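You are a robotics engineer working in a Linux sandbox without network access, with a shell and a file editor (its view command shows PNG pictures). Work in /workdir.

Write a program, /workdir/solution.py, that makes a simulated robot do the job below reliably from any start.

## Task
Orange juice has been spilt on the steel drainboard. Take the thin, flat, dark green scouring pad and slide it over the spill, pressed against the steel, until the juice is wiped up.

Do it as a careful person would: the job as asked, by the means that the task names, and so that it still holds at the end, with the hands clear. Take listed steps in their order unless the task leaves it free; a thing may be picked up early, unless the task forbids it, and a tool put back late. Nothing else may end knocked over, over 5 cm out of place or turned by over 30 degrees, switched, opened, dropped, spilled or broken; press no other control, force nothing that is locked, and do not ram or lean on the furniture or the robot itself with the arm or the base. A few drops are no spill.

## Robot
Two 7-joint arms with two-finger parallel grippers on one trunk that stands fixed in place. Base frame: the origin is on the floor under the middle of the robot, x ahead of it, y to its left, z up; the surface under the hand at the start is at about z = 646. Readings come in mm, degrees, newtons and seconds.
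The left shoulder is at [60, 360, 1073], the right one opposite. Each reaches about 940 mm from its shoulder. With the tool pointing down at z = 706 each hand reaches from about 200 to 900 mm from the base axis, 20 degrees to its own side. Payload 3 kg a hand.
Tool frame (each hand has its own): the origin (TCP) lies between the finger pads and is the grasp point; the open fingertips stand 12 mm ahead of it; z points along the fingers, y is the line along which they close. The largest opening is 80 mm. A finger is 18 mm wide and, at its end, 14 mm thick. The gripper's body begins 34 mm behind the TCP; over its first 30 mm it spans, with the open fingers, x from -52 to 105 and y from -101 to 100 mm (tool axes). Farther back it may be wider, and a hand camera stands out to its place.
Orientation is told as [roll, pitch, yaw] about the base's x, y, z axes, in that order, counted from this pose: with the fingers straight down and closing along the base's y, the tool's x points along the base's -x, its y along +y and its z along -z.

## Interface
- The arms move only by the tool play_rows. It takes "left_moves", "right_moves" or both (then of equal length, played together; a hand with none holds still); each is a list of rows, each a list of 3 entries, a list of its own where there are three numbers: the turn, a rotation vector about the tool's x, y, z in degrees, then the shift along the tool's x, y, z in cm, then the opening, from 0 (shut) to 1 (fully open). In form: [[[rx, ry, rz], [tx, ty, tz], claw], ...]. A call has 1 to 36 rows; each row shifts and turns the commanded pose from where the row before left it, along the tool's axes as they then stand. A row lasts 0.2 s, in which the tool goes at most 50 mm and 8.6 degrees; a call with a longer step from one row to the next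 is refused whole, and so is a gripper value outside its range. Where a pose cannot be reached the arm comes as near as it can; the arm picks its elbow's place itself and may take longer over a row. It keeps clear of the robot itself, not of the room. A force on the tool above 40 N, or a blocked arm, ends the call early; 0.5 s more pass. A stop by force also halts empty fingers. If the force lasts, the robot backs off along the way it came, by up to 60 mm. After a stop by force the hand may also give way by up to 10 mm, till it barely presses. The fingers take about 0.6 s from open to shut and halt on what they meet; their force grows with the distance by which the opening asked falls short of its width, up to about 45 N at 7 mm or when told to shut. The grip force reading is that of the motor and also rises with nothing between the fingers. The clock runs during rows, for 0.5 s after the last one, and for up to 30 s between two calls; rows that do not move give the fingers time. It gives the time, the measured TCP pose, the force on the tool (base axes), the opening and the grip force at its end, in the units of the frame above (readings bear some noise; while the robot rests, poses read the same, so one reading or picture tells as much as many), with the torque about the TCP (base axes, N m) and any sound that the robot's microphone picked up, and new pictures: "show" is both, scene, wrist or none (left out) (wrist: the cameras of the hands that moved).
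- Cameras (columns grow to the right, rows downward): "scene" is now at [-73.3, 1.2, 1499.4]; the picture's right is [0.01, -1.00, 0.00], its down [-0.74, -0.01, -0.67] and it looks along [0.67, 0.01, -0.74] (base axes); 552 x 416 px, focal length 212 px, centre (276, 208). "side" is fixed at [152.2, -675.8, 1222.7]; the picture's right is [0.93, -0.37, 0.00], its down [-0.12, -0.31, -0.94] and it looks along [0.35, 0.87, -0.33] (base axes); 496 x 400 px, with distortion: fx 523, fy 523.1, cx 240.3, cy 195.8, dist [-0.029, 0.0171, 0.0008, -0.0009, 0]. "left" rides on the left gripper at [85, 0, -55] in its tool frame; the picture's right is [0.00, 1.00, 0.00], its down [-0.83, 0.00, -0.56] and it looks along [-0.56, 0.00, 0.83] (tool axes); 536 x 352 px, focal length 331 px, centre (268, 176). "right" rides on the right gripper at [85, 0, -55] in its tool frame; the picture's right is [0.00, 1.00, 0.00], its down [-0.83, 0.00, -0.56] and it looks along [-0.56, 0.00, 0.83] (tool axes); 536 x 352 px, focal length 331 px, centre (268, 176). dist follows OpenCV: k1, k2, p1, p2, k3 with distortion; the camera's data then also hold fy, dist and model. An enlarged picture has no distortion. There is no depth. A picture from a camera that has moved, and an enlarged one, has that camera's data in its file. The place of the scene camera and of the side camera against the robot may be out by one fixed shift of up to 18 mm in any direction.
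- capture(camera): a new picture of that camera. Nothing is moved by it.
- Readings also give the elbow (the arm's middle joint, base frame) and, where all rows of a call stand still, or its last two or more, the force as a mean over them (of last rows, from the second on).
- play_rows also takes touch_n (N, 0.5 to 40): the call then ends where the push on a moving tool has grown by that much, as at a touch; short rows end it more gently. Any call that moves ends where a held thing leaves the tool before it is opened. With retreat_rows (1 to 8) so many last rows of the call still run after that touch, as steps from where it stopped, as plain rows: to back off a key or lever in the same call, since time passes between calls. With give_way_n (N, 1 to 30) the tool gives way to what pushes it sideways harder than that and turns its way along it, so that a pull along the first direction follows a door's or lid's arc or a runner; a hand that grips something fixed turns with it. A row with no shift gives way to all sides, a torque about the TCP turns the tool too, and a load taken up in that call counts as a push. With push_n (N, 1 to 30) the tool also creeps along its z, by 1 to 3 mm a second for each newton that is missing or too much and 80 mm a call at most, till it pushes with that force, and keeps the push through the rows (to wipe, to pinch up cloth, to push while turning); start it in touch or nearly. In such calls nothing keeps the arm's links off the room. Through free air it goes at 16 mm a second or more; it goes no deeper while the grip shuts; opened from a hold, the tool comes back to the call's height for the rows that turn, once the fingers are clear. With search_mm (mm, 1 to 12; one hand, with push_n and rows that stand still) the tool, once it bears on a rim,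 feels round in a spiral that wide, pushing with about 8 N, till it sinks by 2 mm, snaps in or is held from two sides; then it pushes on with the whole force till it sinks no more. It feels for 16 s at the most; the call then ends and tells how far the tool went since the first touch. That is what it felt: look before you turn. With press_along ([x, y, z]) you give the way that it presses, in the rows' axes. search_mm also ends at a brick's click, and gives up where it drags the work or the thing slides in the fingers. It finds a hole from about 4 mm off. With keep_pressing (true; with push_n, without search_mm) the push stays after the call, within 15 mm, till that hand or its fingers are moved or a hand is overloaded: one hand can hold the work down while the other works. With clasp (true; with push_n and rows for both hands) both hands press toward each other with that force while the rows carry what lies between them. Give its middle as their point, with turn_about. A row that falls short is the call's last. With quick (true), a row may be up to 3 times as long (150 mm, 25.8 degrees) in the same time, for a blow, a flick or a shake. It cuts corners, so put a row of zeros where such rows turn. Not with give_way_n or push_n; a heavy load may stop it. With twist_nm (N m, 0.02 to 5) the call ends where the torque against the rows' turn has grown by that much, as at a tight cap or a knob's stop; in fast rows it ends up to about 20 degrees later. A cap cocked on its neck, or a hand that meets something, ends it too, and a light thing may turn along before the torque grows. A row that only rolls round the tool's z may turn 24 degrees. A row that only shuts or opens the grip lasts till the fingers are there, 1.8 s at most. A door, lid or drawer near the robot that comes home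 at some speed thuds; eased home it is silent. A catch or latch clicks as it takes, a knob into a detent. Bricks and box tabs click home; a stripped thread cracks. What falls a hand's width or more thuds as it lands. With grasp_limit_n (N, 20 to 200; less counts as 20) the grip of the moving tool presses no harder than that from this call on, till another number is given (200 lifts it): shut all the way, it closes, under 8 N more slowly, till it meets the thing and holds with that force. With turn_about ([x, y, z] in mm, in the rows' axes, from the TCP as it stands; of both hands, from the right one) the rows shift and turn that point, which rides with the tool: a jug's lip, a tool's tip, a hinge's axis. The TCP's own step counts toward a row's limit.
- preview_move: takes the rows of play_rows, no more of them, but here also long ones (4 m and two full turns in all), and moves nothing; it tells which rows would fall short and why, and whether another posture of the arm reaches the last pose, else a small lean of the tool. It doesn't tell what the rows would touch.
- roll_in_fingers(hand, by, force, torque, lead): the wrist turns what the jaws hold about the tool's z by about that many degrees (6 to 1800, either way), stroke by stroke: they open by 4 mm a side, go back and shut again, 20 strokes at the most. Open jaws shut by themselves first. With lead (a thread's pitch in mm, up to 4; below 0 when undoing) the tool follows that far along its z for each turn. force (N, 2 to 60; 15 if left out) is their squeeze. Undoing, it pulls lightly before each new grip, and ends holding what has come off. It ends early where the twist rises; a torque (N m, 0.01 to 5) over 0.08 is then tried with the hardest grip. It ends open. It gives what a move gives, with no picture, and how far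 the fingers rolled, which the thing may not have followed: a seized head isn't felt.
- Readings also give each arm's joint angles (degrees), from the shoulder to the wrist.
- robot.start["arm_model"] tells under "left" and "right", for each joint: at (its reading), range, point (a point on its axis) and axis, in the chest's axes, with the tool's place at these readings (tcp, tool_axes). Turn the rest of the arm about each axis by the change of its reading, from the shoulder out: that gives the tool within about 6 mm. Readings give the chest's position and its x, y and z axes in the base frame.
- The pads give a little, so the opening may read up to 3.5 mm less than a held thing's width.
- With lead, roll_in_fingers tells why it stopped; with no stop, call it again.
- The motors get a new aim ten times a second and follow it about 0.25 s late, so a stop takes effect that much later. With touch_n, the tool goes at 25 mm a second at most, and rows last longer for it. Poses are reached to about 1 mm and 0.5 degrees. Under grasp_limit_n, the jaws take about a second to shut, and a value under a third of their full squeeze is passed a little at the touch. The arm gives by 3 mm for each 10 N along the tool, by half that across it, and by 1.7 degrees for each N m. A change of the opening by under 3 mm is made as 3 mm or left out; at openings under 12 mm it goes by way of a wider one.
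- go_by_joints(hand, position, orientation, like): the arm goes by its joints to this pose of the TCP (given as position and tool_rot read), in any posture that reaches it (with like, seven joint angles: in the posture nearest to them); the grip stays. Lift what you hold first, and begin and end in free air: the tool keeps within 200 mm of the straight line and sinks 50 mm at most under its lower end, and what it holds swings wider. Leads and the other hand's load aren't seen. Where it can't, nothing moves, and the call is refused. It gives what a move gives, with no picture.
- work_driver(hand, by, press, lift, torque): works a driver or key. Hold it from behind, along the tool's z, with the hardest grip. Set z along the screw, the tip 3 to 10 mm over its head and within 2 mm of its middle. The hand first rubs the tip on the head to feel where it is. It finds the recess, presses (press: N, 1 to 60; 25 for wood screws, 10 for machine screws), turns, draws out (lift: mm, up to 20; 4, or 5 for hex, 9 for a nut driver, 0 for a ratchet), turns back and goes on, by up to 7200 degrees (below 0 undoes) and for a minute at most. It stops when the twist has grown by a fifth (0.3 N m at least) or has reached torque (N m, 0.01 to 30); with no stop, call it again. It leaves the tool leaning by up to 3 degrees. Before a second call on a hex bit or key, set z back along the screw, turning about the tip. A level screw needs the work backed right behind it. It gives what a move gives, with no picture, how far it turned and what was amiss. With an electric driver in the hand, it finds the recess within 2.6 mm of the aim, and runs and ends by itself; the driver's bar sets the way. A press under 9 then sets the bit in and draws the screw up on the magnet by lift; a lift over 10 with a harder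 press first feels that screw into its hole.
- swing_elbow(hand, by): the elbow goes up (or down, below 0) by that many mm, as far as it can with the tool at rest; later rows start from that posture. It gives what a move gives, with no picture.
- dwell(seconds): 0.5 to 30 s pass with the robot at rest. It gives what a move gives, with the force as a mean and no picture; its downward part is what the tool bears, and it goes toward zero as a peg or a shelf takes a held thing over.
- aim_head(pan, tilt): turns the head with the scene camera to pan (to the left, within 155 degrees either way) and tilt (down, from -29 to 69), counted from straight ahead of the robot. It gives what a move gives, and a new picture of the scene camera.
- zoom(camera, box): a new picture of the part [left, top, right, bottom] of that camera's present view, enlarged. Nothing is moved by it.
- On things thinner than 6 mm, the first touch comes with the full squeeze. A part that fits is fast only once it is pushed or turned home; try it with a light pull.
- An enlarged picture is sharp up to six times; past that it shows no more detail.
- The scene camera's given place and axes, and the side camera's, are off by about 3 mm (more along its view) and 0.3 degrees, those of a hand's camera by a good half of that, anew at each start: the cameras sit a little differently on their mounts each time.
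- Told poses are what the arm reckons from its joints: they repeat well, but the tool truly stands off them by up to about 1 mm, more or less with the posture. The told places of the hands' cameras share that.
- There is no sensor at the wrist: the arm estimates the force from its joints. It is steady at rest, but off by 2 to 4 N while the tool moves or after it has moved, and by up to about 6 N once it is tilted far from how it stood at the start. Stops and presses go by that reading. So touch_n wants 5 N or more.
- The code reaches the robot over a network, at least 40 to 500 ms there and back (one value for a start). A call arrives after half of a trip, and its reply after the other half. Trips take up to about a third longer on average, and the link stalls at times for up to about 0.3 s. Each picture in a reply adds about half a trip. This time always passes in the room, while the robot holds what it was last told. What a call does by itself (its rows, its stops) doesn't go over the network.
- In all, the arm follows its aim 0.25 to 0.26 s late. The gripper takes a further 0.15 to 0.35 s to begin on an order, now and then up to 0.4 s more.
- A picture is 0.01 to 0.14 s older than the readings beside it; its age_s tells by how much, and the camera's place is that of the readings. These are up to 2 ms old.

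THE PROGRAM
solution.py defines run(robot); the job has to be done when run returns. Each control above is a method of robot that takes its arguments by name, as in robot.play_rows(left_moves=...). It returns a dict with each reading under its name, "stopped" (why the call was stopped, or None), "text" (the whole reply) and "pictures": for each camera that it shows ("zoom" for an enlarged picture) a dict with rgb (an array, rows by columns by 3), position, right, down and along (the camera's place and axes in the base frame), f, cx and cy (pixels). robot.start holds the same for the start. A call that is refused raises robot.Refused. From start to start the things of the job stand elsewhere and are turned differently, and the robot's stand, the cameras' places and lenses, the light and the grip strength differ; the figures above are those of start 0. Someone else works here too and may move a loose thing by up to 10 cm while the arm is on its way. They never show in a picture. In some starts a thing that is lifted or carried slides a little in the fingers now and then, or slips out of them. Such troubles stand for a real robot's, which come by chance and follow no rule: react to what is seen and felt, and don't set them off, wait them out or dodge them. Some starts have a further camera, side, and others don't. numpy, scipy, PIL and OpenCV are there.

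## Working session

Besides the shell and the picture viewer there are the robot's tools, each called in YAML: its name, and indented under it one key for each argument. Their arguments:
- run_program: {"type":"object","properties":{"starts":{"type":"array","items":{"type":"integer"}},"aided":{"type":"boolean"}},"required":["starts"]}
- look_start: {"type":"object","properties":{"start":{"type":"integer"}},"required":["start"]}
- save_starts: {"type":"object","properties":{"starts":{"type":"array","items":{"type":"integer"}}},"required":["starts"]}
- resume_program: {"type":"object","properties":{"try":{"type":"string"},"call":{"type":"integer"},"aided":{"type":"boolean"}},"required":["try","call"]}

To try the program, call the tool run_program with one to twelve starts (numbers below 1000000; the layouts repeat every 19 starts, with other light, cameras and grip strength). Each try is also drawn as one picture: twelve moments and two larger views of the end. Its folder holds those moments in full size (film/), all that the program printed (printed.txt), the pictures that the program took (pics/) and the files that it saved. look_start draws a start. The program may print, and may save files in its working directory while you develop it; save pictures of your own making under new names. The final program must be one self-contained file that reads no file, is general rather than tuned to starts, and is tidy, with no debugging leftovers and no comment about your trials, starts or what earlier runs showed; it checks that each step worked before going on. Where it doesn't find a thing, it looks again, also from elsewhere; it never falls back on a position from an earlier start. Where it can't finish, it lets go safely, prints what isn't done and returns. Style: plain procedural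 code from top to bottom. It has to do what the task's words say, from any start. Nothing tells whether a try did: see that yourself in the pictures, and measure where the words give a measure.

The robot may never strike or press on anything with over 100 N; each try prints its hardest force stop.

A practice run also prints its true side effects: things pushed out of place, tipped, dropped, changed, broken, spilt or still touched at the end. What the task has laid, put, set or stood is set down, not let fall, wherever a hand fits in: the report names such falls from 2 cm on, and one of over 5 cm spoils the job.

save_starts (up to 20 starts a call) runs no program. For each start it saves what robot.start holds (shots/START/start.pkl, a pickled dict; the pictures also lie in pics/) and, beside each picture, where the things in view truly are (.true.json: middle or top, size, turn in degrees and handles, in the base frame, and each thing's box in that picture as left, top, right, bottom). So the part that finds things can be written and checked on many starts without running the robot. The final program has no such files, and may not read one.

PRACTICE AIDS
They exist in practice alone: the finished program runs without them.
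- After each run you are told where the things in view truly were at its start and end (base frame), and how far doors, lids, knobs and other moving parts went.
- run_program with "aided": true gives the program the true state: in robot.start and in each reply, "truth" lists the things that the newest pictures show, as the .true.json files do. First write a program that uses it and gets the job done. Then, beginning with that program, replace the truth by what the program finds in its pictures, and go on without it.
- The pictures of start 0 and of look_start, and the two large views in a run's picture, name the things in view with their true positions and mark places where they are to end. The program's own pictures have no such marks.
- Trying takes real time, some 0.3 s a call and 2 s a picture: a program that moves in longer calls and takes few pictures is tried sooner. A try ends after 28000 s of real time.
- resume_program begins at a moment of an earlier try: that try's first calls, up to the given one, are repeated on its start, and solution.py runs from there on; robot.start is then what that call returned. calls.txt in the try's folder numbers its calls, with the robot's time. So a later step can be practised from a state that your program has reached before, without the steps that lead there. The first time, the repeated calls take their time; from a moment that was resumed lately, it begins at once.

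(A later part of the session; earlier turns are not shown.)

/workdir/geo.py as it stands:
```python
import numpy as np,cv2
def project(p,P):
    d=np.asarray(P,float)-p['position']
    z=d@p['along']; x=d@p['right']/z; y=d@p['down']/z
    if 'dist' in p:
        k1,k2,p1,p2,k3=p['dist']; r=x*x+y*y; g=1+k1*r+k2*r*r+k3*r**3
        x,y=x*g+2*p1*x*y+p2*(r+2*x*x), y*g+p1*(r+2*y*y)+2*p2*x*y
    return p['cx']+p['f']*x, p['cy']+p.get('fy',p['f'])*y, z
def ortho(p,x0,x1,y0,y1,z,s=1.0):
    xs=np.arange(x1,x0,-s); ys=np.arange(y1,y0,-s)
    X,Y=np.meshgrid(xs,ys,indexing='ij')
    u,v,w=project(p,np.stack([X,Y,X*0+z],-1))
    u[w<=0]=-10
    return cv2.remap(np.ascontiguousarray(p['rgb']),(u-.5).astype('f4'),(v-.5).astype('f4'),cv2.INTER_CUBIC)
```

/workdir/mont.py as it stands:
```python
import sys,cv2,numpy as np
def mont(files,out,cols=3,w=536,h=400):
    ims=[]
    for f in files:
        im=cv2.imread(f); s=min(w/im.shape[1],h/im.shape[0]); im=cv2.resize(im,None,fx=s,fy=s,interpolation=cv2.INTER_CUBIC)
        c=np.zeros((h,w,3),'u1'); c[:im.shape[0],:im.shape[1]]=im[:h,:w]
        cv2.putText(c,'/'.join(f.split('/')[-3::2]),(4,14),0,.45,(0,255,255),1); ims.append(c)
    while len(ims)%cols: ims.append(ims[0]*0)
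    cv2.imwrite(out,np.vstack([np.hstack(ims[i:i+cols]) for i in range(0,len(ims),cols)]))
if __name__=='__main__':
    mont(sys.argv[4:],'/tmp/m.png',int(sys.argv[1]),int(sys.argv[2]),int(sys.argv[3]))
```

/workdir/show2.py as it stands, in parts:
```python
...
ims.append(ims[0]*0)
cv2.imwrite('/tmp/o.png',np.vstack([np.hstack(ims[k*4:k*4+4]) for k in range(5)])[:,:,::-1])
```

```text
truly, at the start (base frame, mm): scouring pad middle [508.0, 108.0, 805.0], turned 102.0 degrees; vacuum flask middle [673.0, 159.0, 967.0], turned 153.0 degrees; small bowl middle [649.0, -72.0, 901.0], turned -91.0 degrees; deep plate middle [711.0, -45.0, 941.0], turned -86.0 degrees; heater spout middle [770.0, -267.0, 940.0], turned to 0.0 degrees (shut 0.0, open 16.0); cup peg middle [592.0, 148.0, 886.0], turned -90.0 degrees; deep plate middle [750.0, -44.0, 943.0], turned -87.0 degrees; hot water lever middle [782.0, -202.0, 1171.0], turned to 0.0 degrees (shut 0.0, open 80.0); lid middle [826.0, -203.0, 928.0], turned -70.0 degrees; food tub middle [740.0, 131.0, 898.0], turned -90.0 degrees; water temperature dial middle [787.0, -92.0, 1160.0], turned to -15.0 degrees (shut -55.0, open 55.0); drip tray spout middle [702.0, -160.0, 805.0], turned to -0.0 degrees (shut -30.0, open 30.0); bottle brush middle [801.0, 192.0, 914.0], turned -22.0 degrees; flask cap middle [680.0, 103.0, 849.0], turned -90.0 degrees; washing-up liquid bottle middle [826.0, -203.0, 866.0], turned -70.0 degrees; dish rack middle [720.0, 32.0, 903.0], turned -90.0 degrees
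truly, at the end (base frame, mm): scouring pad middle [508.0, 108.0, 804.0], turned 102.0 degrees; cup peg middle [592.0, 148.0, 886.0], turned -90.0 degrees; flask cap middle [680.0, 103.0, 849.0], turned -90.0 degrees; top sink drawer middle [564.0, 30.0, 666.0], slid to 0.0 (shut 0.0, open 340.0); drip tray middle [710.0, 30.0, 817.0], turned -90.0 degrees; dish rack middle [720.0, 32.0, 903.0], turned -90.0 degrees; vacuum flask middle [673.0, 159.0, 967.0], turned 153.0 degrees; small bowl middle [649.0, -72.0, 901.0], turned -91.0 degrees; food tub middle [740.0, 131.0, 898.0], turned -90.0 degrees; deep plate middle [711.0, -45.0, 941.0], turned -86.0 degrees; right burner knob middle [404.0, 311.0, 625.0], turned to 0.0 degrees (shut 0.0, open 150.0); deep plate middle [750.0, -44.0, 943.0], turned -87.0 degrees; bottle brush middle [801.0, 192.0, 914.0], turned -22.0 degrees; drip tray spout middle [702.0, -160.0, 805.0], turned to -0.0 degrees (shut -30.0, open 30.0); middle sink drawer middle [555.0, 30.0, 448.0], slid to 0.0 (shut 0.0, open 340.0); heater spout middle [770.0, -267.0, 940.0], turned to 0.0 degrees (shut 0.0, open 16.0)
truly, parts that move: heater spout turns from 0 (shut) to 16 (open) degrees: 0 at the start, 0 to 0 on the way, 0 at the end; hot water lever turns from 0 (shut) to 80 (open) degrees: 0 at the start, 0 to 0 on the way, 0 at the end; water temperature dial turns from -55 (shut) to 55 (open) degrees: -15 at the start, -15 to -15 on the way, -15 at the end; drip tray spout turns from -30 (shut) to 30 (open) degrees: -0 at the start, -0 to -0 on the way, -0 at the end; right burner knob turns from 0 (shut) to 150 (open) degrees: 0 at the start, 0 to 0 on the way, 0 at the end; top sink drawer slides from 0 (shut) to 340 (open) mm: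 0 at the start, 0 to 0 on the way, 0 at the end; middle sink drawer slides from 0 (shut) to 340 (open) mm: 0 at the start, 0 to 0 on the way, 0 at the end
go [ 400. -183. 1080.] 2.2 [400.1, -183.6, 1079.8] [-0.3, -0.6, 0.9] ([508.0, 108.0, 805.0], 102.0, 0) 
go [ 400 -420 1080] 4.1 [399.7, -419.7, 1079.3] [0.7, 0.1, -0.1] ([508.0, 108.0, 805.0], 102.0, 0) 
go [ 410.  290. 1050.] 6.1 [409.1, 289.3, 1050.6] [1.2, -0.4, 2.6] ([508.0, 108.0, 805.0], 102.0, 0) 
go [ 410.   72. 1030.] 8.0 [410.1, 72.3, 1030.1] [1.4, -0.4, -1.6] ([508.0, 108.0, 805.0], 102.0, 0) 
go [ 410.   -8. 1030.] 9.4 [410.3, -8.0, 1030.4] [-0.7, 0.2, 0.7] ([508.0, 108.0, 805.0], 102.0, 0) 
go [460. 108. 920.] 11.1 [459.1, 106.8, 918.9] [0.4, -1.2, 0.9] ([508.0, 108.0, 805.0], 102.0, 0) 
go [495. 108. 845.] 12.5 [495.0, 109.3, 844.9] [0.4, -0.9, 0.3] ([508.0, 108.0, 805.0], 102.0, 0) 
go [495. 108. 805.] 16.3 [495.2, 107.7, 820.0] [0.9, 1.6, 2.2] ([508.0, 108.0, 804.0], 102.0, 0) stopped in row 15 (left hand): the force on the tool changed by as muc
go [495. 108. 840.] 17.5 [494.8, 107.3, 839.9] [0.7, -2.0, 1.3] ([508.0, 108.0, 804.0], 102.0, 0)

start 11: the program ran to its end; ended at 15 s after 9 calls; force stops 0; side effects: scouring pad was laid on the spill, not wiped over it; picture: runs/009_start11/film.png
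truly, at the start (base frame, mm): scouring pad middle [477.0, 97.0, 805.0], turned 53.0 degrees; vacuum flask middle [673.0, 159.0, 967.0], turned 153.0 degrees; small bowl middle [649.0, -72.0, 901.0], turned -91.0 degrees; cup peg middle [592.0, 148.0, 886.0], turned -90.0 degrees; deep plate middle [711.0, -45.0, 941.0], turned -86.0 degrees; heater spout middle [770.0, -267.0, 940.0], turned to 0.0 degrees (shut 0.0, open 16.0); drip tray spout middle [702.0, -160.0, 805.0], turned to -0.0 degrees (shut -30.0, open 30.0); deep plate middle [750.0, -44.0, 943.0], turned -87.0 degrees; food tub middle [740.0, 131.0, 898.0], turned -90.0 degrees; flask cap middle [680.0, 103.0, 849.0], turned -90.0 degrees; lid middle [826.0, -203.0, 928.0], turned -70.0 degrees; bottle brush middle [801.0, 192.0, 914.0], turned -22.0 degrees; hot water lever middle [782.0, -202.0, 1171.0], turned to 0.0 degrees (shut 0.0, open 80.0); dish rack middle [720.0, 32.0, 903.0], turned -90.0 degrees; washing-up liquid bottle middle [826.0, -203.0, 866.0], turned -70.0 degrees; water temperature dial middle [787.0, -92.0, 1160.0], turned to -15.0 degrees (shut -55.0, open 55.0)
truly, at the end (base frame, mm): scouring pad middle [477.0, 97.0, 804.0], turned 53.0 degrees; cup peg middle [592.0, 148.0, 886.0], turned -90.0 degrees; flask cap middle [680.0, 103.0, 849.0], turned -90.0 degrees; top sink drawer middle [564.0, 30.0, 666.0], slid to 0.0 (shut 0.0, open 340.0); drip tray middle [710.0, 30.0, 817.0], turned -90.0 degrees; small bowl middle [649.0, -72.0, 901.0], turned -91.0 degrees; dish rack middle [720.0, 32.0, 903.0], turned -90.0 degrees; vacuum flask middle [673.0, 159.0, 967.0], turned 153.0 degrees; food tub middle [740.0, 131.0, 898.0], turned -90.0 degrees; deep plate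 middle [711.0, -45.0, 941.0], turned -86.0 degrees; right burner knob middle [404.0, 311.0, 625.0], turned to 0.0 degrees (shut 0.0, open 150.0); deep plate middle [750.0, -44.0, 943.0], turned -87.0 degrees; bottle brush middle [801.0, 192.0, 914.0], turned -22.0 degrees; drip tray spout middle [702.0, -160.0, 805.0], turned to -0.0 degrees (shut -30.0, open 30.0); middle sink drawer middle [555.0, 30.0, 448.0], slid to 0.0 (shut 0.0, open 340.0); heater spout middle [770.0, -267.0, 940.0], turned to 0.0 degrees (shut 0.0, open 16.0)
truly, parts that move: heater spout turns from 0 (shut) to 16 (open) degrees: 0 at the start, 0 to 0 on the way, 0 at the end; drip tray spout turns from -30 (shut) to 30 (open) degrees: -0 at the start, -0 to -0 on the way, -0 at the end; hot water lever turns from 0 (shut) to 80 (open) degrees: 0 at the start, 0 to 0 on the way, 0 at the end; water temperature dial turns from -55 (shut) to 55 (open) degrees: -15 at the start, -15 to -15 on the way, -15 at the end; spray trigger turns from 0 (shut) to 24 (open) degrees: -0 at the start, -0 to -0 on the way, -0 at the end; right burner knob turns from 0 (shut) to 150 (open) degrees: 0 at the start, 0 to 0 on the way, 0 at the end; top sink drawer slides from 0 (shut) to 340 (open) mm: 0 at the start, 0 to 0 on the way, 0 at the end; middle sink drawer slides from 0 (shut) to 340 (open) mm: 0 at the start, 0 to 0 on the way, 0 at the end
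go [ 400. -192. 1080.] 1.6 [400.2, -191.8, 1079.6] [1.4, 1.5, -2.7] ([477.0, 97.0, 805.0], 53.0, 0) 
go [ 400 -420 1080] 3.4 [400.4, -419.5, 1080.8] [-1.8, 1.9, -0.3] ([477.0, 97.0, 805.0], 53.0, 0) 
go [ 410.  234. 1050.] 4.8 [409.5, 234.5, 1049.3] [1.1, 0.5, 0.0] ([477.0, 97.0, 805.0], 53.0, 0) 
go [ 410.   72. 1030.] 6.4 [411.0, 70.9, 1030.6] [0.5, 0.1, -1.1] ([477.0, 97.0, 805.0], 53.0, 0) 
go [ 410.   -8. 1030.] 7.4 [409.6, -7.1, 1030.3] [1.2, 0.4, 0.8] ([477.0, 97.0, 805.0], 53.0, 0) 
go [442.  97. 920.] 8.9 [442.9, 97.2, 919.5] [-1.6, 1.0, 1.7] ([477.0, 97.0, 805.0], 53.0, 0) 
go [477.  97. 845.] 10.1 [477.1, 96.3, 845.1] [0.5, 0.1, 2.6] ([477.0, 97.0, 805.0], 53.0, 0) 
go [477.  97. 805.] 13.8 [476.6, 96.8, 820.5] [-0.3, -0.1, 0.4] ([477.0, 97.0, 804.0], 53.0, 0) stopped in row 15 (left hand): the force on the tool changed by as muc
go [477.  97. 840.] 14.9 [476.4, 96.6, 840.5] [0.7, 1.7, 0.2] ([477.0, 97.0, 804.0], 53.0, 0)

start 12: the program ran to its end; ended at 17 s after 9 calls; force stops 0; side effects: scouring pad was laid on the spill, not wiped over it; picture: runs/009_start12/film.png
truly, at the start (base frame, mm): scouring pad middle [446.0, 122.0, 805.0], turned -4.0 degrees; vacuum flask middle [623.0, 159.0, 967.0], turned 153.0 degrees; cup peg middle [542.0, 148.0, 886.0], turned -90.0 degrees; small bowl middle [599.0, -72.0, 901.0], turned -91.0 degrees; food tub middle [690.0, 131.0, 898.0], turned -90.0 degrees; deep plate middle [661.0, -45.0, 941.0], turned -86.0 degrees; flask cap middle [630.0, 103.0, 849.0], turned -90.0 degrees; deep plate middle [700.0, -44.0, 943.0], turned -87.0 degrees; bottle brush middle [751.0, 192.0, 914.0], turned -22.0 degrees; hot water lever middle [732.0, -202.0, 1171.0], turned to 0.0 degrees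 (shut 0.0, open 80.0); water temperature dial middle [737.0, -92.0, 1160.0], turned to -15.0 degrees (shut -55.0, open 55.0); heater spout middle [720.0, -267.0, 940.0], turned to 0.0 degrees (shut 0.0, open 16.0); dish rack middle [670.0, 32.0, 903.0], turned -90.0 degrees; drip tray spout middle [652.0, -160.0, 805.0], turned to -0.0 degrees (shut -30.0, open 30.0); lid middle [776.0, -203.0, 928.0], turned -70.0 degrees; spray bottle middle [850.0, 206.0, 988.0], turned -90.0 degrees
truly, at the end (base frame, mm): scouring pad middle [446.0, 122.0, 804.0], turned -4.0 degrees; cup peg middle [542.0, 148.0, 886.0], turned -90.0 degrees; flask cap middle [630.0, 103.0, 849.0], turned -90.0 degrees; top sink drawer middle [514.0, 30.0, 666.0], slid to 0.0 (shut 0.0, open 340.0); vacuum flask middle [623.0, 159.0, 967.0], turned 153.0 degrees; drip tray middle [660.0, 30.0, 817.0], turned -90.0 degrees; dish rack middle [670.0, 32.0, 903.0], turned -90.0 degrees; small bowl middle [599.0, -72.0, 901.0], turned -91.0 degrees; food tub middle [690.0, 131.0, 898.0], turned -90.0 degrees; deep plate middle [661.0, -45.0, 941.0], turned -86.0 degrees; right burner knob middle [354.0, 311.0, 625.0], turned to 0.0 degrees (shut 0.0, open 150.0); bottle brush middle [751.0, 192.0, 914.0], turned -22.0 degrees; deep plate middle [700.0, -44.0, 943.0], turned -87.0 degrees; drip tray spout middle [652.0, -160.0, 805.0], turned to -0.0 degrees (shut -30.0, open 30.0); heater spout middle [720.0, -267.0, 940.0], turned to 0.0 degrees (shut 0.0, open 16.0); hot water lever middle [732.0, -202.0, 1171.0], turned to 0.0 degrees (shut 0.0, open 80.0)
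truly, parts that move: hot water lever turns from 0 (shut) to 80 (open) degrees: 0 at the start, 0 to 0 on the way, 0 at the end; water temperature dial turns from -55 (shut) to 55 (open) degrees: -15 at the start, -15 to -15 on the way, -15 at the end; heater spout turns from 0 (shut) to 16 (open) degrees: 0 at the start, 0 to 0 on the way, 0 at the end; drip tray spout turns from -30 (shut) to 30 (open) degrees: -0 at the start, -0 to -0 on the way, -0 at the end; water stop valve turns from 0 (shut) to 90 (open) degrees: 90 at the start, 90 to 90 on the way, 90 at the end; right burner knob turns from 0 (shut) to 150 (open) degrees: 0 at the start, 0 to 0 on the way, 0 at the end; cold water lever turns from 0 (shut) to 80 (open) degrees: 0 at the start, 0 to 0 on the way, 0 at the end; top sink drawer slides from 0 (shut) to 340 (open) mm: 0 at the start, 0 to 0 on the way, 0 at the end
go [ 400. -154. 1080.] 1.2 [400.3, -153.8, 1079.7] [-1.2, -1.0, 1.0] ([446.0, 122.0, 805.0], -4.0, 0) 
go [ 400 -420 1080] 3.4 [399.3, -419.3, 1079.6] [-1.5, 1.2, 1.4] ([446.0, 122.0, 805.0], -4.0, 0) 
go [ 360.  226. 1050.] 5.3 [359.5, 226.1, 1049.7] [0.5, -0.3, 1.4] ([446.0, 122.0, 805.0], -4.0, 0) 
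go [ 360.   72. 1030.] 6.8 [359.7, 72.7, 1030.9] [-0.5, 0.4, 0.0] ([446.0, 122.0, 805.0], -4.0, 0) 
go [ 360.   -8. 1030.] 8.3 [360.2, -8.3, 1029.6] [-1.8, 1.2, 0.9] ([446.0, 122.0, 805.0], -4.0, 0) 
go [410. 122. 920.] 10.1 [410.1, 121.4, 919.4] [-1.8, -1.3, 2.0] ([446.0, 122.0, 805.0], -4.0, 0) 
go [445. 122. 845.] 11.5 [445.1, 121.8, 844.3] [0.1, 0.4, 1.6] ([446.0, 122.0, 805.0], -4.0, 0) 
go [445. 122. 805.] 15.2 [445.2, 122.1, 820.4] [-0.1, 1.0, 2.5] ([446.0, 122.0, 804.0], -4.0, 0) stopped in row 14 (left hand): the force on the tool changed by as muc
go [445. 122. 840.] 16.4 [444.4, 122.0, 840.4] [-0.2, 0.8, 0.0] ([446.0, 122.0, 804.0], -4.0, 0)

start 13: the program ran to its end; ended at 19 s after 9 calls; force stops 0; side effects: scouring pad was laid on the spill, not wiped over it; picture: runs/009_start13/film.png
truly, at the start (base frame, mm): scouring pad middle [510.0, 92.0, 805.0], turned 2.0 degrees; vacuum flask middle [673.0, 160.0, 967.0], turned 153.0 degrees; cup peg middle [592.0, 148.0, 886.0], turned -90.0 degrees; small bowl middle [649.0, -72.0, 901.0], turned -91.0 degrees; food tub middle [740.0, 131.0, 898.0], turned -90.0 degrees; flask cap middle [680.0, 103.0, 849.0], turned -90.0 degrees; deep plate middle [711.0, -45.0, 941.0], turned -86.0 degrees; heater spout middle [770.0, -267.0, 940.0], turned to 0.0 degrees (shut 0.0, open 16.0); drip tray spout middle [702.0, -159.0, 805.0], turned to -0.0 degrees (shut -30.0, open 30.0); deep plate middle [750.0, -44.0, 943.0], turned -87.0 degrees; bottle brush middle [801.0, 192.0, 914.0], turned -22.0 degrees; hot water lever middle [782.0, -202.0, 1171.0], turned to 0.0 degrees (shut 0.0, open 80.0); dish rack middle [720.0, 32.0, 903.0], turned -90.0 degrees; water temperature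 dial middle [787.0, -92.0, 1160.0], turned to -15.0 degrees (shut -55.0, open 55.0); drip tray middle [710.0, 31.0, 817.0], turned -90.0 degrees; washing-up liquid bottle middle [826.0, -202.0, 866.0], turned -70.0 degrees
truly, at the end (base frame, mm): scouring pad middle [484.0, 46.0, 805.0], turned 1.0 degrees; cup peg middle [592.0, 148.0, 886.0], turned -90.0 degrees; flask cap middle [680.0, 103.0, 849.0], turned -90.0 degrees; top sink drawer middle [564.0, 30.0, 666.0], slid to 0.0 (shut 0.0, open 340.0); drip tray middle [710.0, 31.0, 817.0], turned -90.0 degrees; small bowl middle [649.0, -72.0, 901.0], turned -91.0 degrees; dish rack middle [720.0, 32.0, 903.0], turned -90.0 degrees; vacuum flask middle [673.0, 160.0, 967.0], turned 153.0 degrees; food tub middle [740.0, 131.0, 898.0], turned -90.0 degrees; deep plate middle [711.0, -45.0, 941.0], turned -86.0 degrees; deep plate middle [750.0, -44.0, 943.0], turned -87.0 degrees; bottle brush middle [801.0, 192.0, 914.0], turned -22.0 degrees; right burner knob middle [404.0, 312.0, 625.0], turned to 0.0 degrees (shut 0.0, open 150.0); drip tray spout middle [702.0, -159.0, 805.0], turned to -0.0 degrees (shut -30.0, open 30.0); middle sink drawer middle [555.0, 30.0, 448.0], slid to 0.0 (shut 0.0, open 340.0); heater spout middle [770.0, -267.0, 940.0], turned to 0.0 degrees (shut 0.0, open 16.0)
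truly, parts that move: heater spout turns from 0 (shut) to 16 (open) degrees: 0 at the start, 0 to 0 on the way, 0 at the end; drip tray spout turns from -30 (shut) to 30 (open) degrees: -0 at the start, -0 to -0 on the way, -0 at the end; hot water lever turns from 0 (shut) to 80 (open) degrees: 0 at the start, 0 to 0 on the way, 0 at the end; water temperature dial turns from -55 (shut) to 55 (open) degrees: -15 at the start, -15 to -15 on the way, -15 at the end; spray trigger turns from 0 (shut) to 24 (open) degrees: -0 at the start, -0 to -0 on the way, -0 at the end; top sink drawer slides from 0 (shut) to 340 (open) mm: 0 at the start, 0 to 0 on the way, 0 at the end; right burner knob turns from 0 (shut) to 150 (open) degrees: 0 at the start, 0 to 0 on the way, 0 at the end; middle sink drawer slides from 0 (shut) to 340 (open) mm: 0 at the start, 0 to 0 on the way, 0 at the end
go [ 400. -220. 1080.] 1.5 [399.6, -219.5, 1079.5] [-0.1, -0.3, 0.2] ([510.0, 92.0, 805.0], 2.0, 0) 
go [ 400 -420 1080] 3.5 [399.2, -420.8, 1079.5] [-0.3, 0.7, 0.8] ([510.0, 92.0, 805.0], 2.0, 0) 
go [ 410.  248. 1050.] 5.2 [409.2, 248.2, 1049.5] [0.0, -0.6, -1.3] ([510.0, 92.0, 805.0], 2.0, 0) 
go [ 410.   72. 1030.] 7.0 [410.4, 71.5, 1031.0] [-2.3, -0.1, 0.0] ([510.0, 92.0, 805.0], 2.0, 0) 
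go [ 410.   -8. 1030.] 9.1 [409.7, -7.0, 1029.8] [-1.5, -1.7, -1.0] ([510.0, 92.0, 805.0], 2.0, 0) 
go [460.  92. 920.] 11.7 [459.8, 90.8, 920.6] [-1.5, 0.0, -0.2] ([510.0, 92.0, 805.0], 2.0, 0) 
go [495.  92. 845.] 13.3 [495.1, 91.6, 844.4] [-2.9, -1.1, 1.1] ([484.0, 46.0, 805.0], 1.0, 0) 
go [495.  92. 805.] 17.0 [495.4, 91.8, 821.1] [-1.3, -1.9, 0.9] ([484.0, 46.0, 804.0], 1.0, 0) stopped in row 14 (left hand): the force on the tool changed by as muc
go [495.  92. 841.] 18.4 [495.5, 91.7, 841.5] [-0.6, -1.6, -1.9] ([484.0, 46.0, 805.0], 1.0, 0)
```

```bash
cd /workdir; ls runs/009_start0 runs/009_start0/pics | tr '\n' ' '; F=""; for s in 0 2 3 7 11 13; do F="$F $(ls runs/009_start$s/pics/*_left.png | tail -5 | sed 2d| tr '\n' ' ')"; done; python3 mont.py 4 400 263 $F
```

```text
runs/009_start0: calls.txt film film.png log.pkl pics printed.txt solution.py  runs/009_start0/pics: 000_left.json 000_left.png 000_right.json 000_right.png 000_scene.json 000_scene.png 000_side.json 000_side.png 004_left.json 004_left.png 006_left.json 006_left.png 007_left.json 007_left.png 008_left.json 008_left.png 010_left.json 010_left.png 
```

View /tmp/m.png

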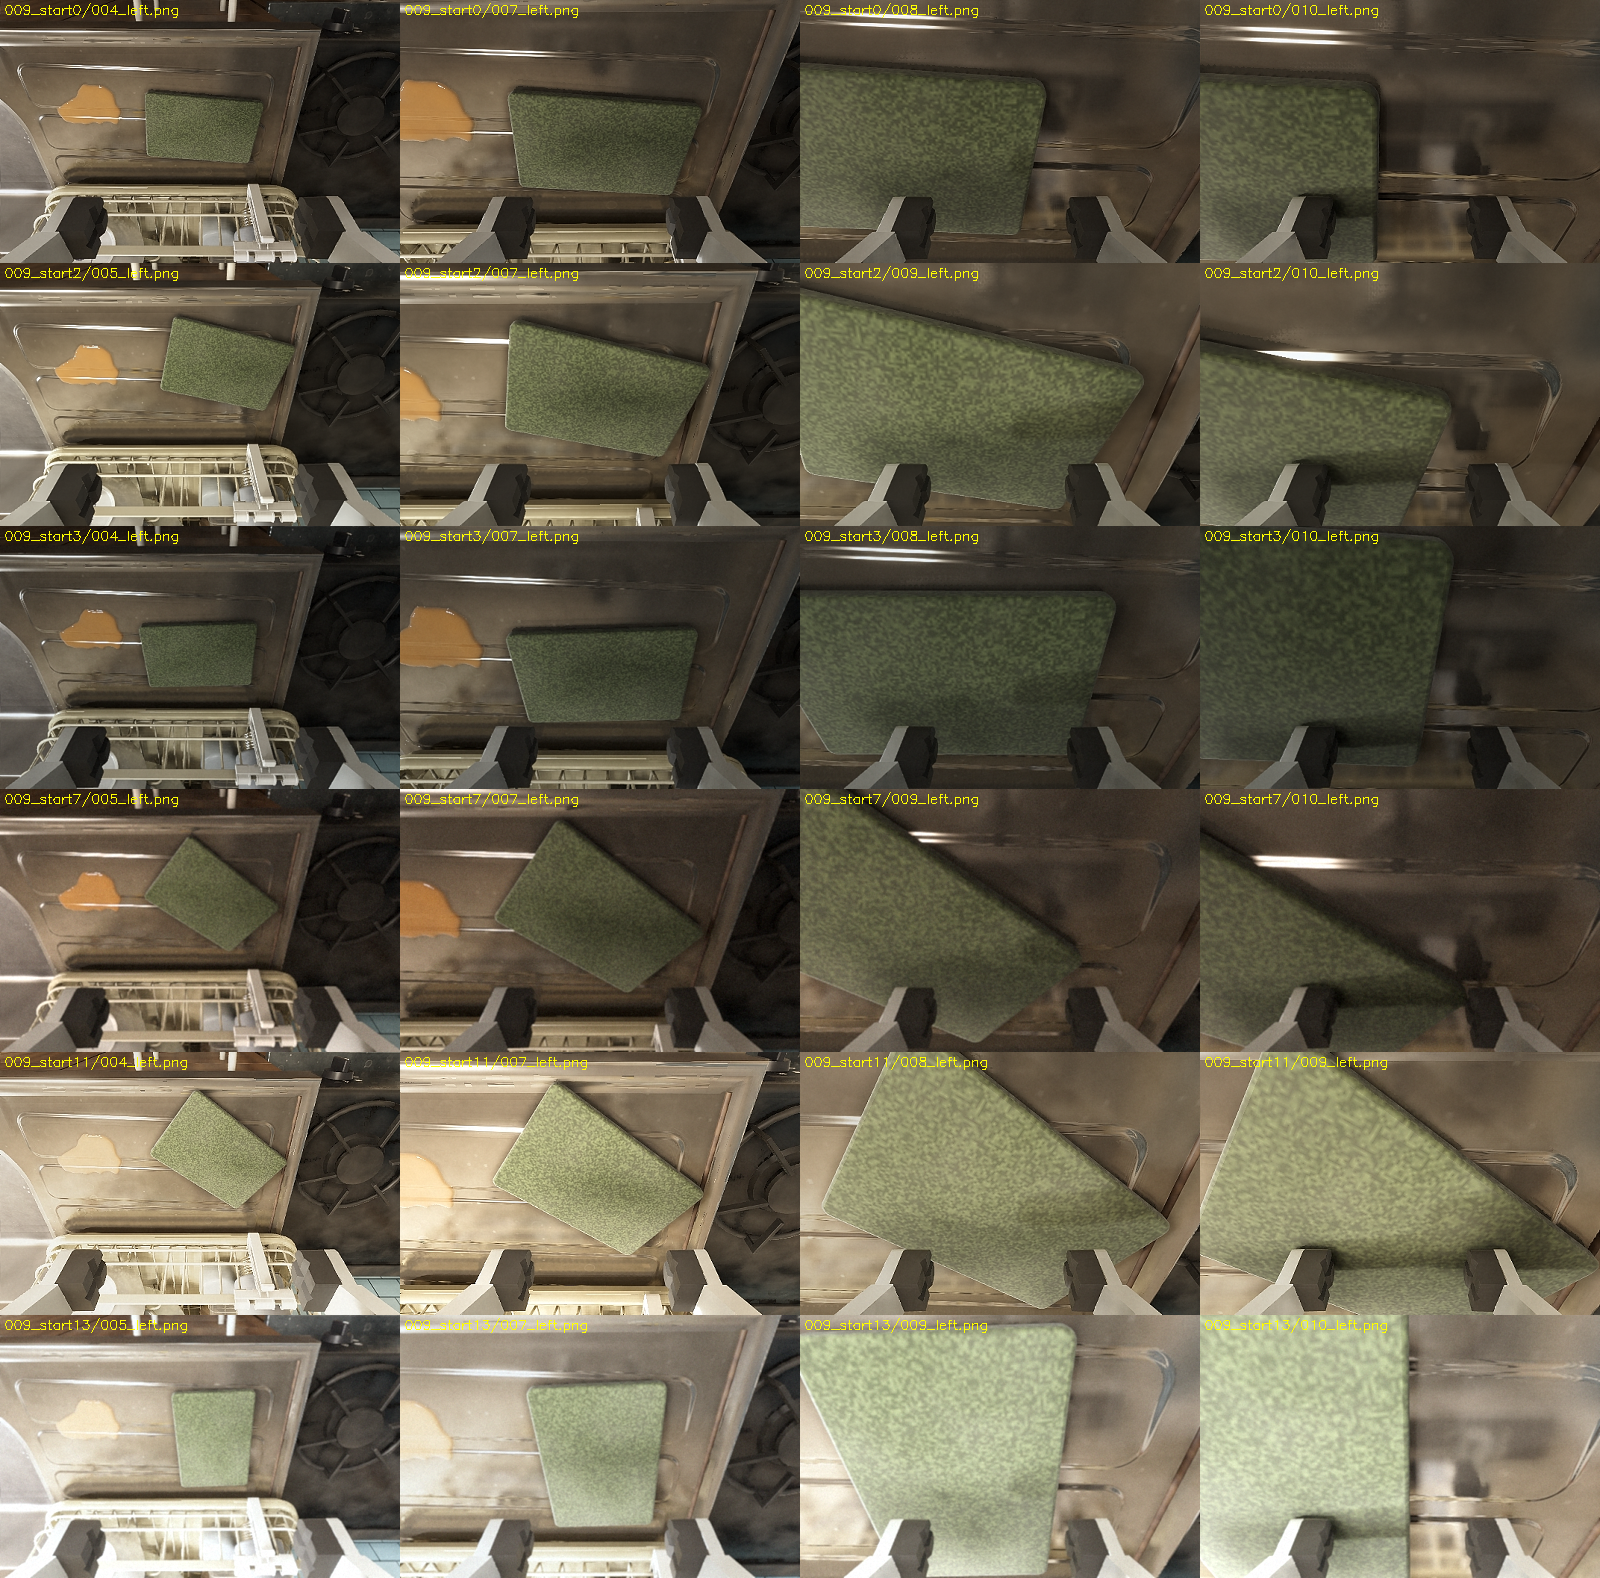

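```bash
cd /workdir; cat > data.py <<'E'
import pickle,json,glob,numpy as np,cv2
from geo import *
def start(s):
    d=pickle.load(open(f'shots/{s}/start.pkl','rb')); th={}
    for f in glob.glob(f'shots/{s}/pics/*.true.json'):
        for t in json.load(open(f))['things']: th[t['name']]=t
    return d,th
def logs(pat='runs/009_*'):
    for r in sorted(glob.glob(pat)):
        yield r,pickle.load(open(r+'/log.pkl','rb'))
def tpad(st): return [t for t in st['truth'] if t['name']=='scouring pad'][0]
E
cat > col.py <<'E'
from data import *
def stat(p,c,r=8,z=800):
    o=ortho(p,c[0]-r,c[0]+r,c[1]-r,c[1]+r,z,1).reshape(-1,3)
    return np.median(o,0)
def lab(c): return cv2.cvtColor(np.float32(c).reshape(1,1,3)/255,cv2.COLOR_RGB2Lab)[0,0].round().astype(int)
def hs(c):
    h=cv2.cvtColor(np.float32(c).reshape(1,1,3)/255,cv2.COLOR_RGB2HSV)[0,0]; return '%3d %.2f %.2f'%tuple(h)
for r,L in logs():
    st=L[1]; p=st['pictures']['left']; k=st['rack']
    a=stat(p,k[:2]+[-240,-100]); b=stat(p,k[:2]+[-185,-100]); c=stat(p,tpad(st)['centre'],20)
    print(r[5:],'juice',hs(a),lab(a),'steel',hs(b),lab(b),'pad',hs(c),lab(c))
A=[]
for s in range(79):
    d,th=start(s); p=d['pictures']['scene']; k=np.array(th['dish rack']['centre'])
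    a=stat(p,k[:2]+[-243,-100],5); b=stat(p,k[:2]+[-185,-100]); c=stat(p,th['scouring pad']['centre'],20)
    A.append(np.concatenate([np.r_[cv2.cvtColor(np.float32(x).reshape(1,1,3)/255,cv2.COLOR_RGB2HSV)[0,0],lab(x)] for x in (a,b,c)]))
    if 'side' not in d['pictures']: print('no side',s)
A=np.array(A); np.set_printoptions(suppress=True,precision=2,linewidth=200)
print(np.percentile(A,[0,5,50,95,100],axis=0))
E
python3 col.py
cat > show3.py <<'E'
from data import *
ims=[]
for s in range(19,79):
    d,th=start(s); r=th['dish rack']['centre']
    o=ortho(d['pictures']['scene'],r[0]-370,r[0]-70,r[1]-240,r[1]+240,800,2.4).copy()
    cv2.putText(o,str(s),(5,15),0,.5,(255,255,0),1); ims.append(o)
ims+= [ims[0]*0]*4
cv2.imwrite('/tmp/o.png',np.vstack([np.hstack(ims[k*8:k*8+8]) for k in range(8)])[:,:,::-1])
E
python3 show3.py
```

```text
009_start0 juice  32 0.61 0.75 [62 14 42] steel  33 0.32 0.46 [43  3 14] pad  64 0.32 0.32 [34 -6 15]
009_start1 juice  39 0.47 0.70 [63  4 33] steel  66 0.08 0.43 [46 -2  5] pad 112 0.20 0.34 [ 35 -10   8]
009_start10 juice  32 0.59 0.72 [60 12 39] steel  34 0.28 0.44 [42  2 12] pad  74 0.28 0.29 [31 -6 12]
009_start11 juice  37 0.36 0.86 [78  4 29] steel  35 0.29 0.68 [65  3 19] pad  59 0.31 0.47 [50 -6 21]
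009_start12 juice  34 0.56 0.92 [76 12 46] steel  32 0.29 0.62 [59  4 17] pad  61 0.32 0.38 [41 -6 18]
009_start13 juice  42 0.27 1.00 [93  0 26] steel  38 0.20 0.81 [78  1 15] pad  71 0.23 0.62 [64 -9 19]
009_start2 juice  34 0.60 0.87 [72 13 48] steel  38 0.30 0.55 [53  2 17] pad  68 0.32 0.36 [38 -7 17]
009_start3 juice  32 0.62 0.56 [47 11 33] steel  34 0.29 0.33 [32  2 10] pad  72 0.30 0.25 [26 -6 11]
009_start4 juice  34 0.41 0.98 [85  8 35] steel  31 0.25 0.72 [68  4 15] pad  63 0.26 0.53 [56 -7 19]
009_start6 juice  32 0.56 0.75 [63 12 38] steel  33 0.24 0.48 [47  2 11] pad  70 0.28 0.32 [33 -6 13]
009_start7 juice  29 0.65 0.69 [55 17 40] steel  28 0.36 0.39 [36  5 13] pad  57 0.33 0.26 [27 -4 13]
009_start8 juice  32 0.62 0.69 [57 13 40] steel  36 0.31 0.42 [40  2 13] pad  70 0.31 0.30 [32 -6 14]Traceback (most recent call last):
  File "/workdir/col.py", line 14, in <module>
    d,th=start(s); p=d['pictures']['scene']; k=np.array(th['dish rack']['centre'])
                                                        ~~^^^^^^^^^^^^^
KeyError: 'dish rack'
Traceback (most recent call last):
  File "/workdir/show3.py", line 4, in <module>
    d,th=start(s); r=th['dish rack']['centre']
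                     ~~^^^^^^^^^^^^^
KeyError: 'dish rack'
```

View /tmp/o.png

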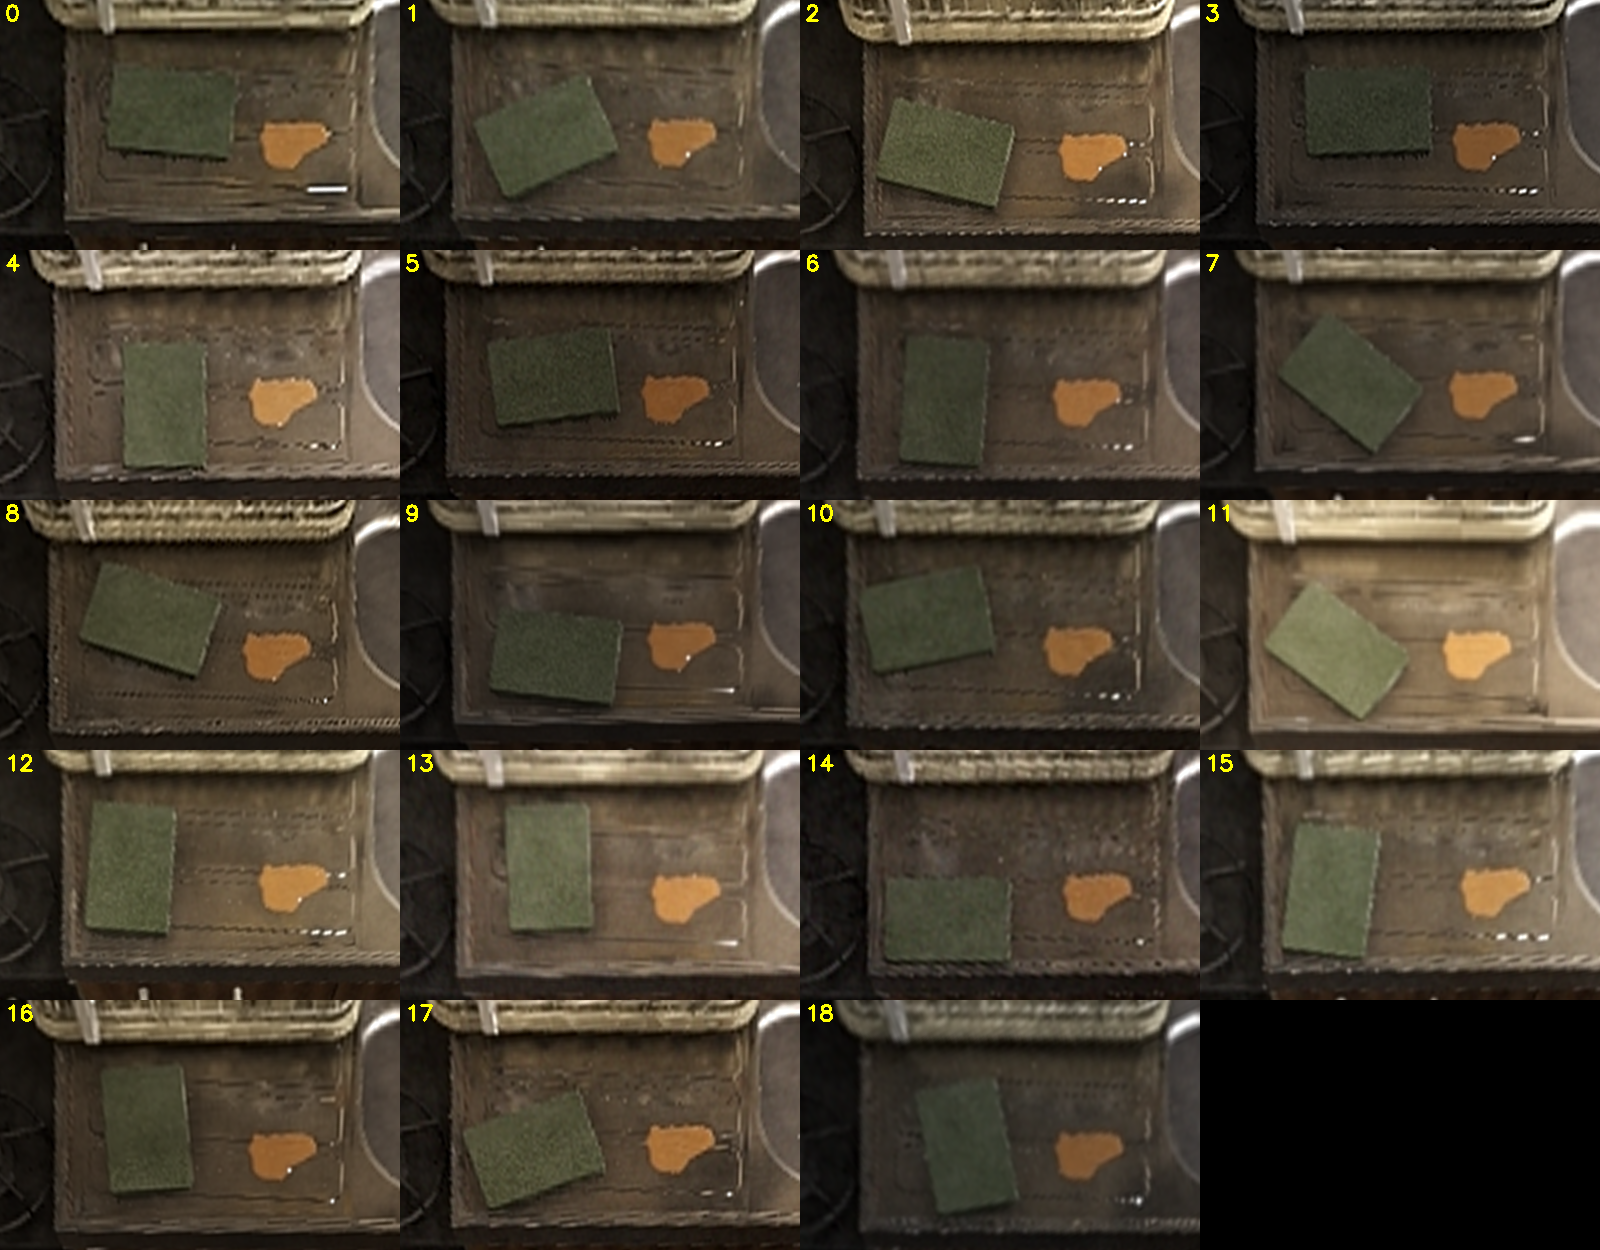

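```bash
cd /workdir; python3 - <<'E'
s=open('data.py').read()
s=s.replace("    return d,th\n","    if 'dish rack' not in th: th['dish rack']=start(s%19)[1]['dish rack']\n    if 'scouring pad' not in th: print('nopad',s); th['scouring pad']=start(s%19)[1]['scouring pad']\n    return d,th\n")
open('data.py','w').write(s)
E
python3 col.py | tail -n +13; python3 show3.py; python3 - <<'E'
import sys; sys.path.insert(0,'/workdir')
from data import *
for s in range(19,79):
    d,th=start(s); d0,t0=start(s%19)
    if th['scouring pad']['centre']!=t0['scouring pad']['centre'] or th['dish rack']['centre']!=t0['dish rack']['centre']: print(s,th['scouring pad']['centre'],t0['scouring pad']['centre'])
print([start(s)[0]['head pan, tilt'] for s in (1,20,39,58,77)],[start(s)[0]['left_position'] for s in (1,20,39,58,77)])
E
```

```text
[[25.91  0.48  0.42 33.    8.   26.   27.    0.2   0.2  18.    0.    6.   53.68  0.22  0.17 17.   -9.    8.  ]
 [26.98  0.55  0.47 35.9  11.9  27.   29.24  0.23  0.21 20.    1.    7.   57.19  0.24  0.2  20.9  -7.    9.  ]
 [30.    0.63  0.64 51.   14.   36.   33.    0.3   0.33 31.    2.   10.   65.    0.28  0.3  32.   -5.   13.  ]
 [33.01  0.67  0.83 69.2  17.   43.1  37.82  0.37  0.48 47.1   4.1  15.1  76.07  0.34  0.45 47.   -3.   18.1 ]
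 [34.76  0.7   0.9  76.   20.   46.   39.13  0.4   0.6  56.    5.   19.   83.08  0.35  0.51 53.   -2.   22.  ]]
[[-6.2, 55.9], [17.7, 50.6], [1.0, 52.4], [28.1, 45.6], [-0.7, 45.5]] [[481.0, 231.4, 1072.3], [522.2, 342.9, 1057.4], [517.6, 313.5, 1074.4], [486.7, 295.2, 1022.4], [456.2, 237.4, 1078.7]]
```

View /tmp/o.png

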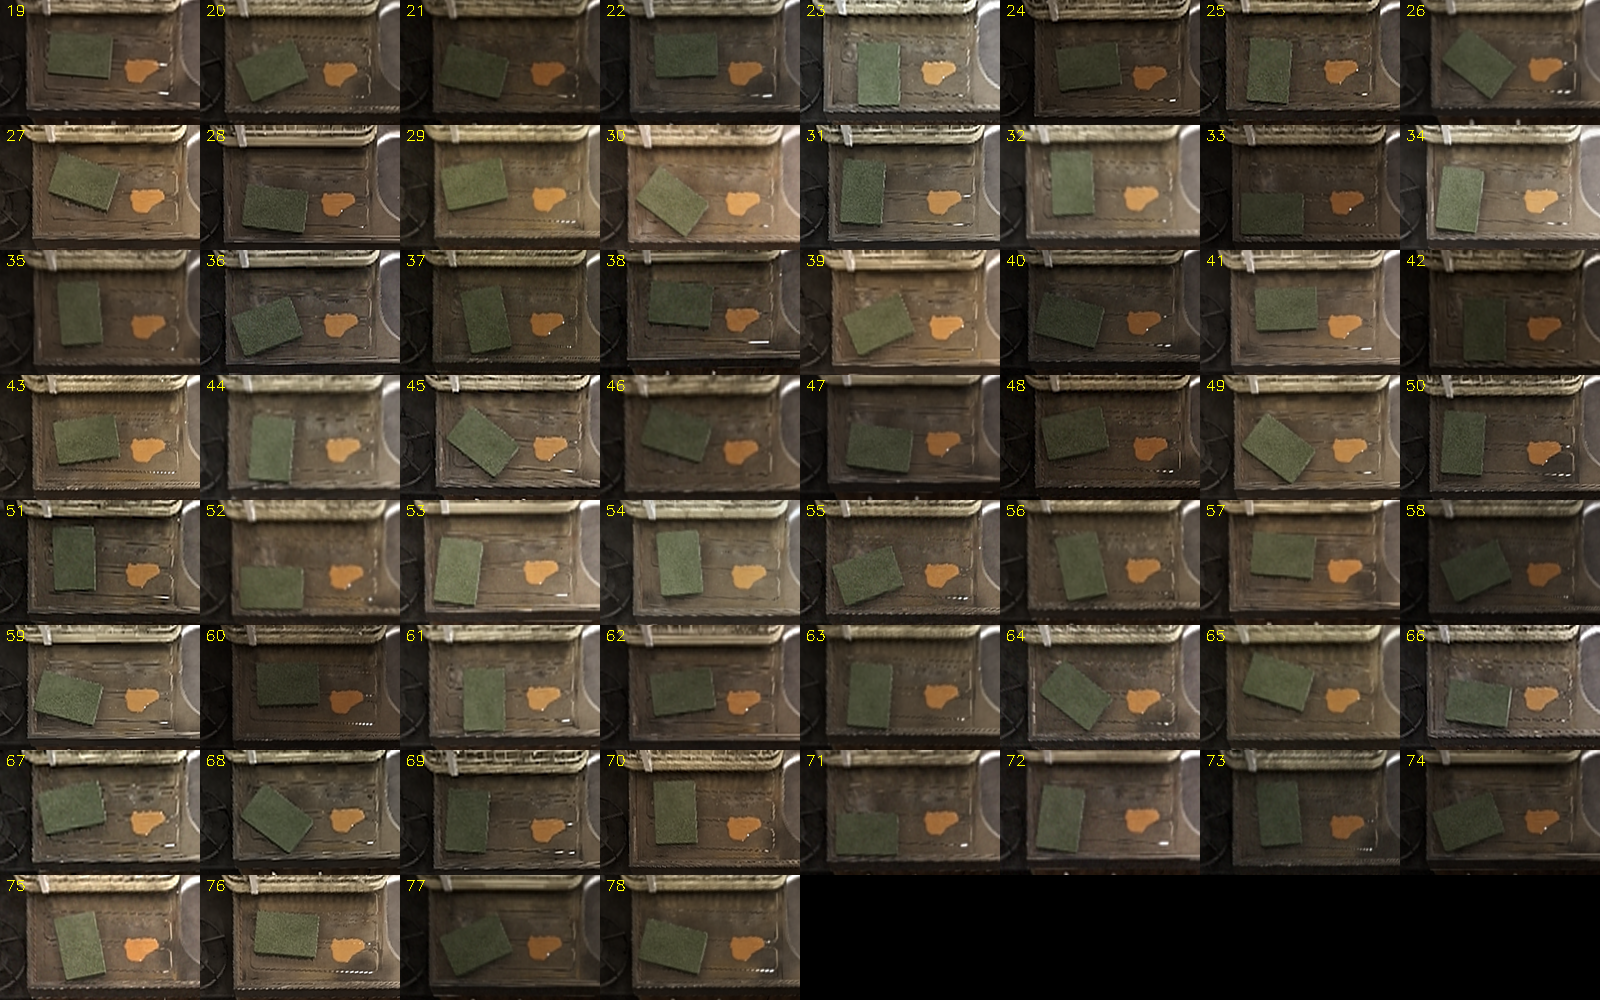

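```bash
cd /workdir; cat >> data.py <<'E'
def pic(f):
    j=json.load(open(f.replace('.png','.json'))); p={k:(np.array(v) if isinstance(v,list) else v) for k,v in j.items()}
    p['rgb']=cv2.imread(f)[:,:,::-1].copy(); return p
E
python3 - <<'E'
import sys; sys.path.insert(0,'/workdir')
from data import *
fs=[sorted(glob.glob('runs/005_start5/pics/*left.png'))[i] for i in (1,2,4)]+[sorted(glob.glob('runs/004_start5/pics/*left.png'))[-1]]
ims=[ortho(pic(f),720-350,720-110,32-210,32+190,800,.5) for f in fs]
for im in ims:
    for x in range(-340,-110,20): cv2.putText(im,str(x),(0,int((-110-x)*2)+4),0,.35,(0,255,255),1)
    for y in range(-200,190,40): cv2.putText(im,'|'+str(y),(int((190-y)*2),475),0,.35,(0,255,255),1)
cv2.imwrite('/tmp/o.png',np.vstack([np.hstack(ims[:2]),np.hstack(ims[2:])])[:,:,::-1])
E
```

```text
(no output)
```

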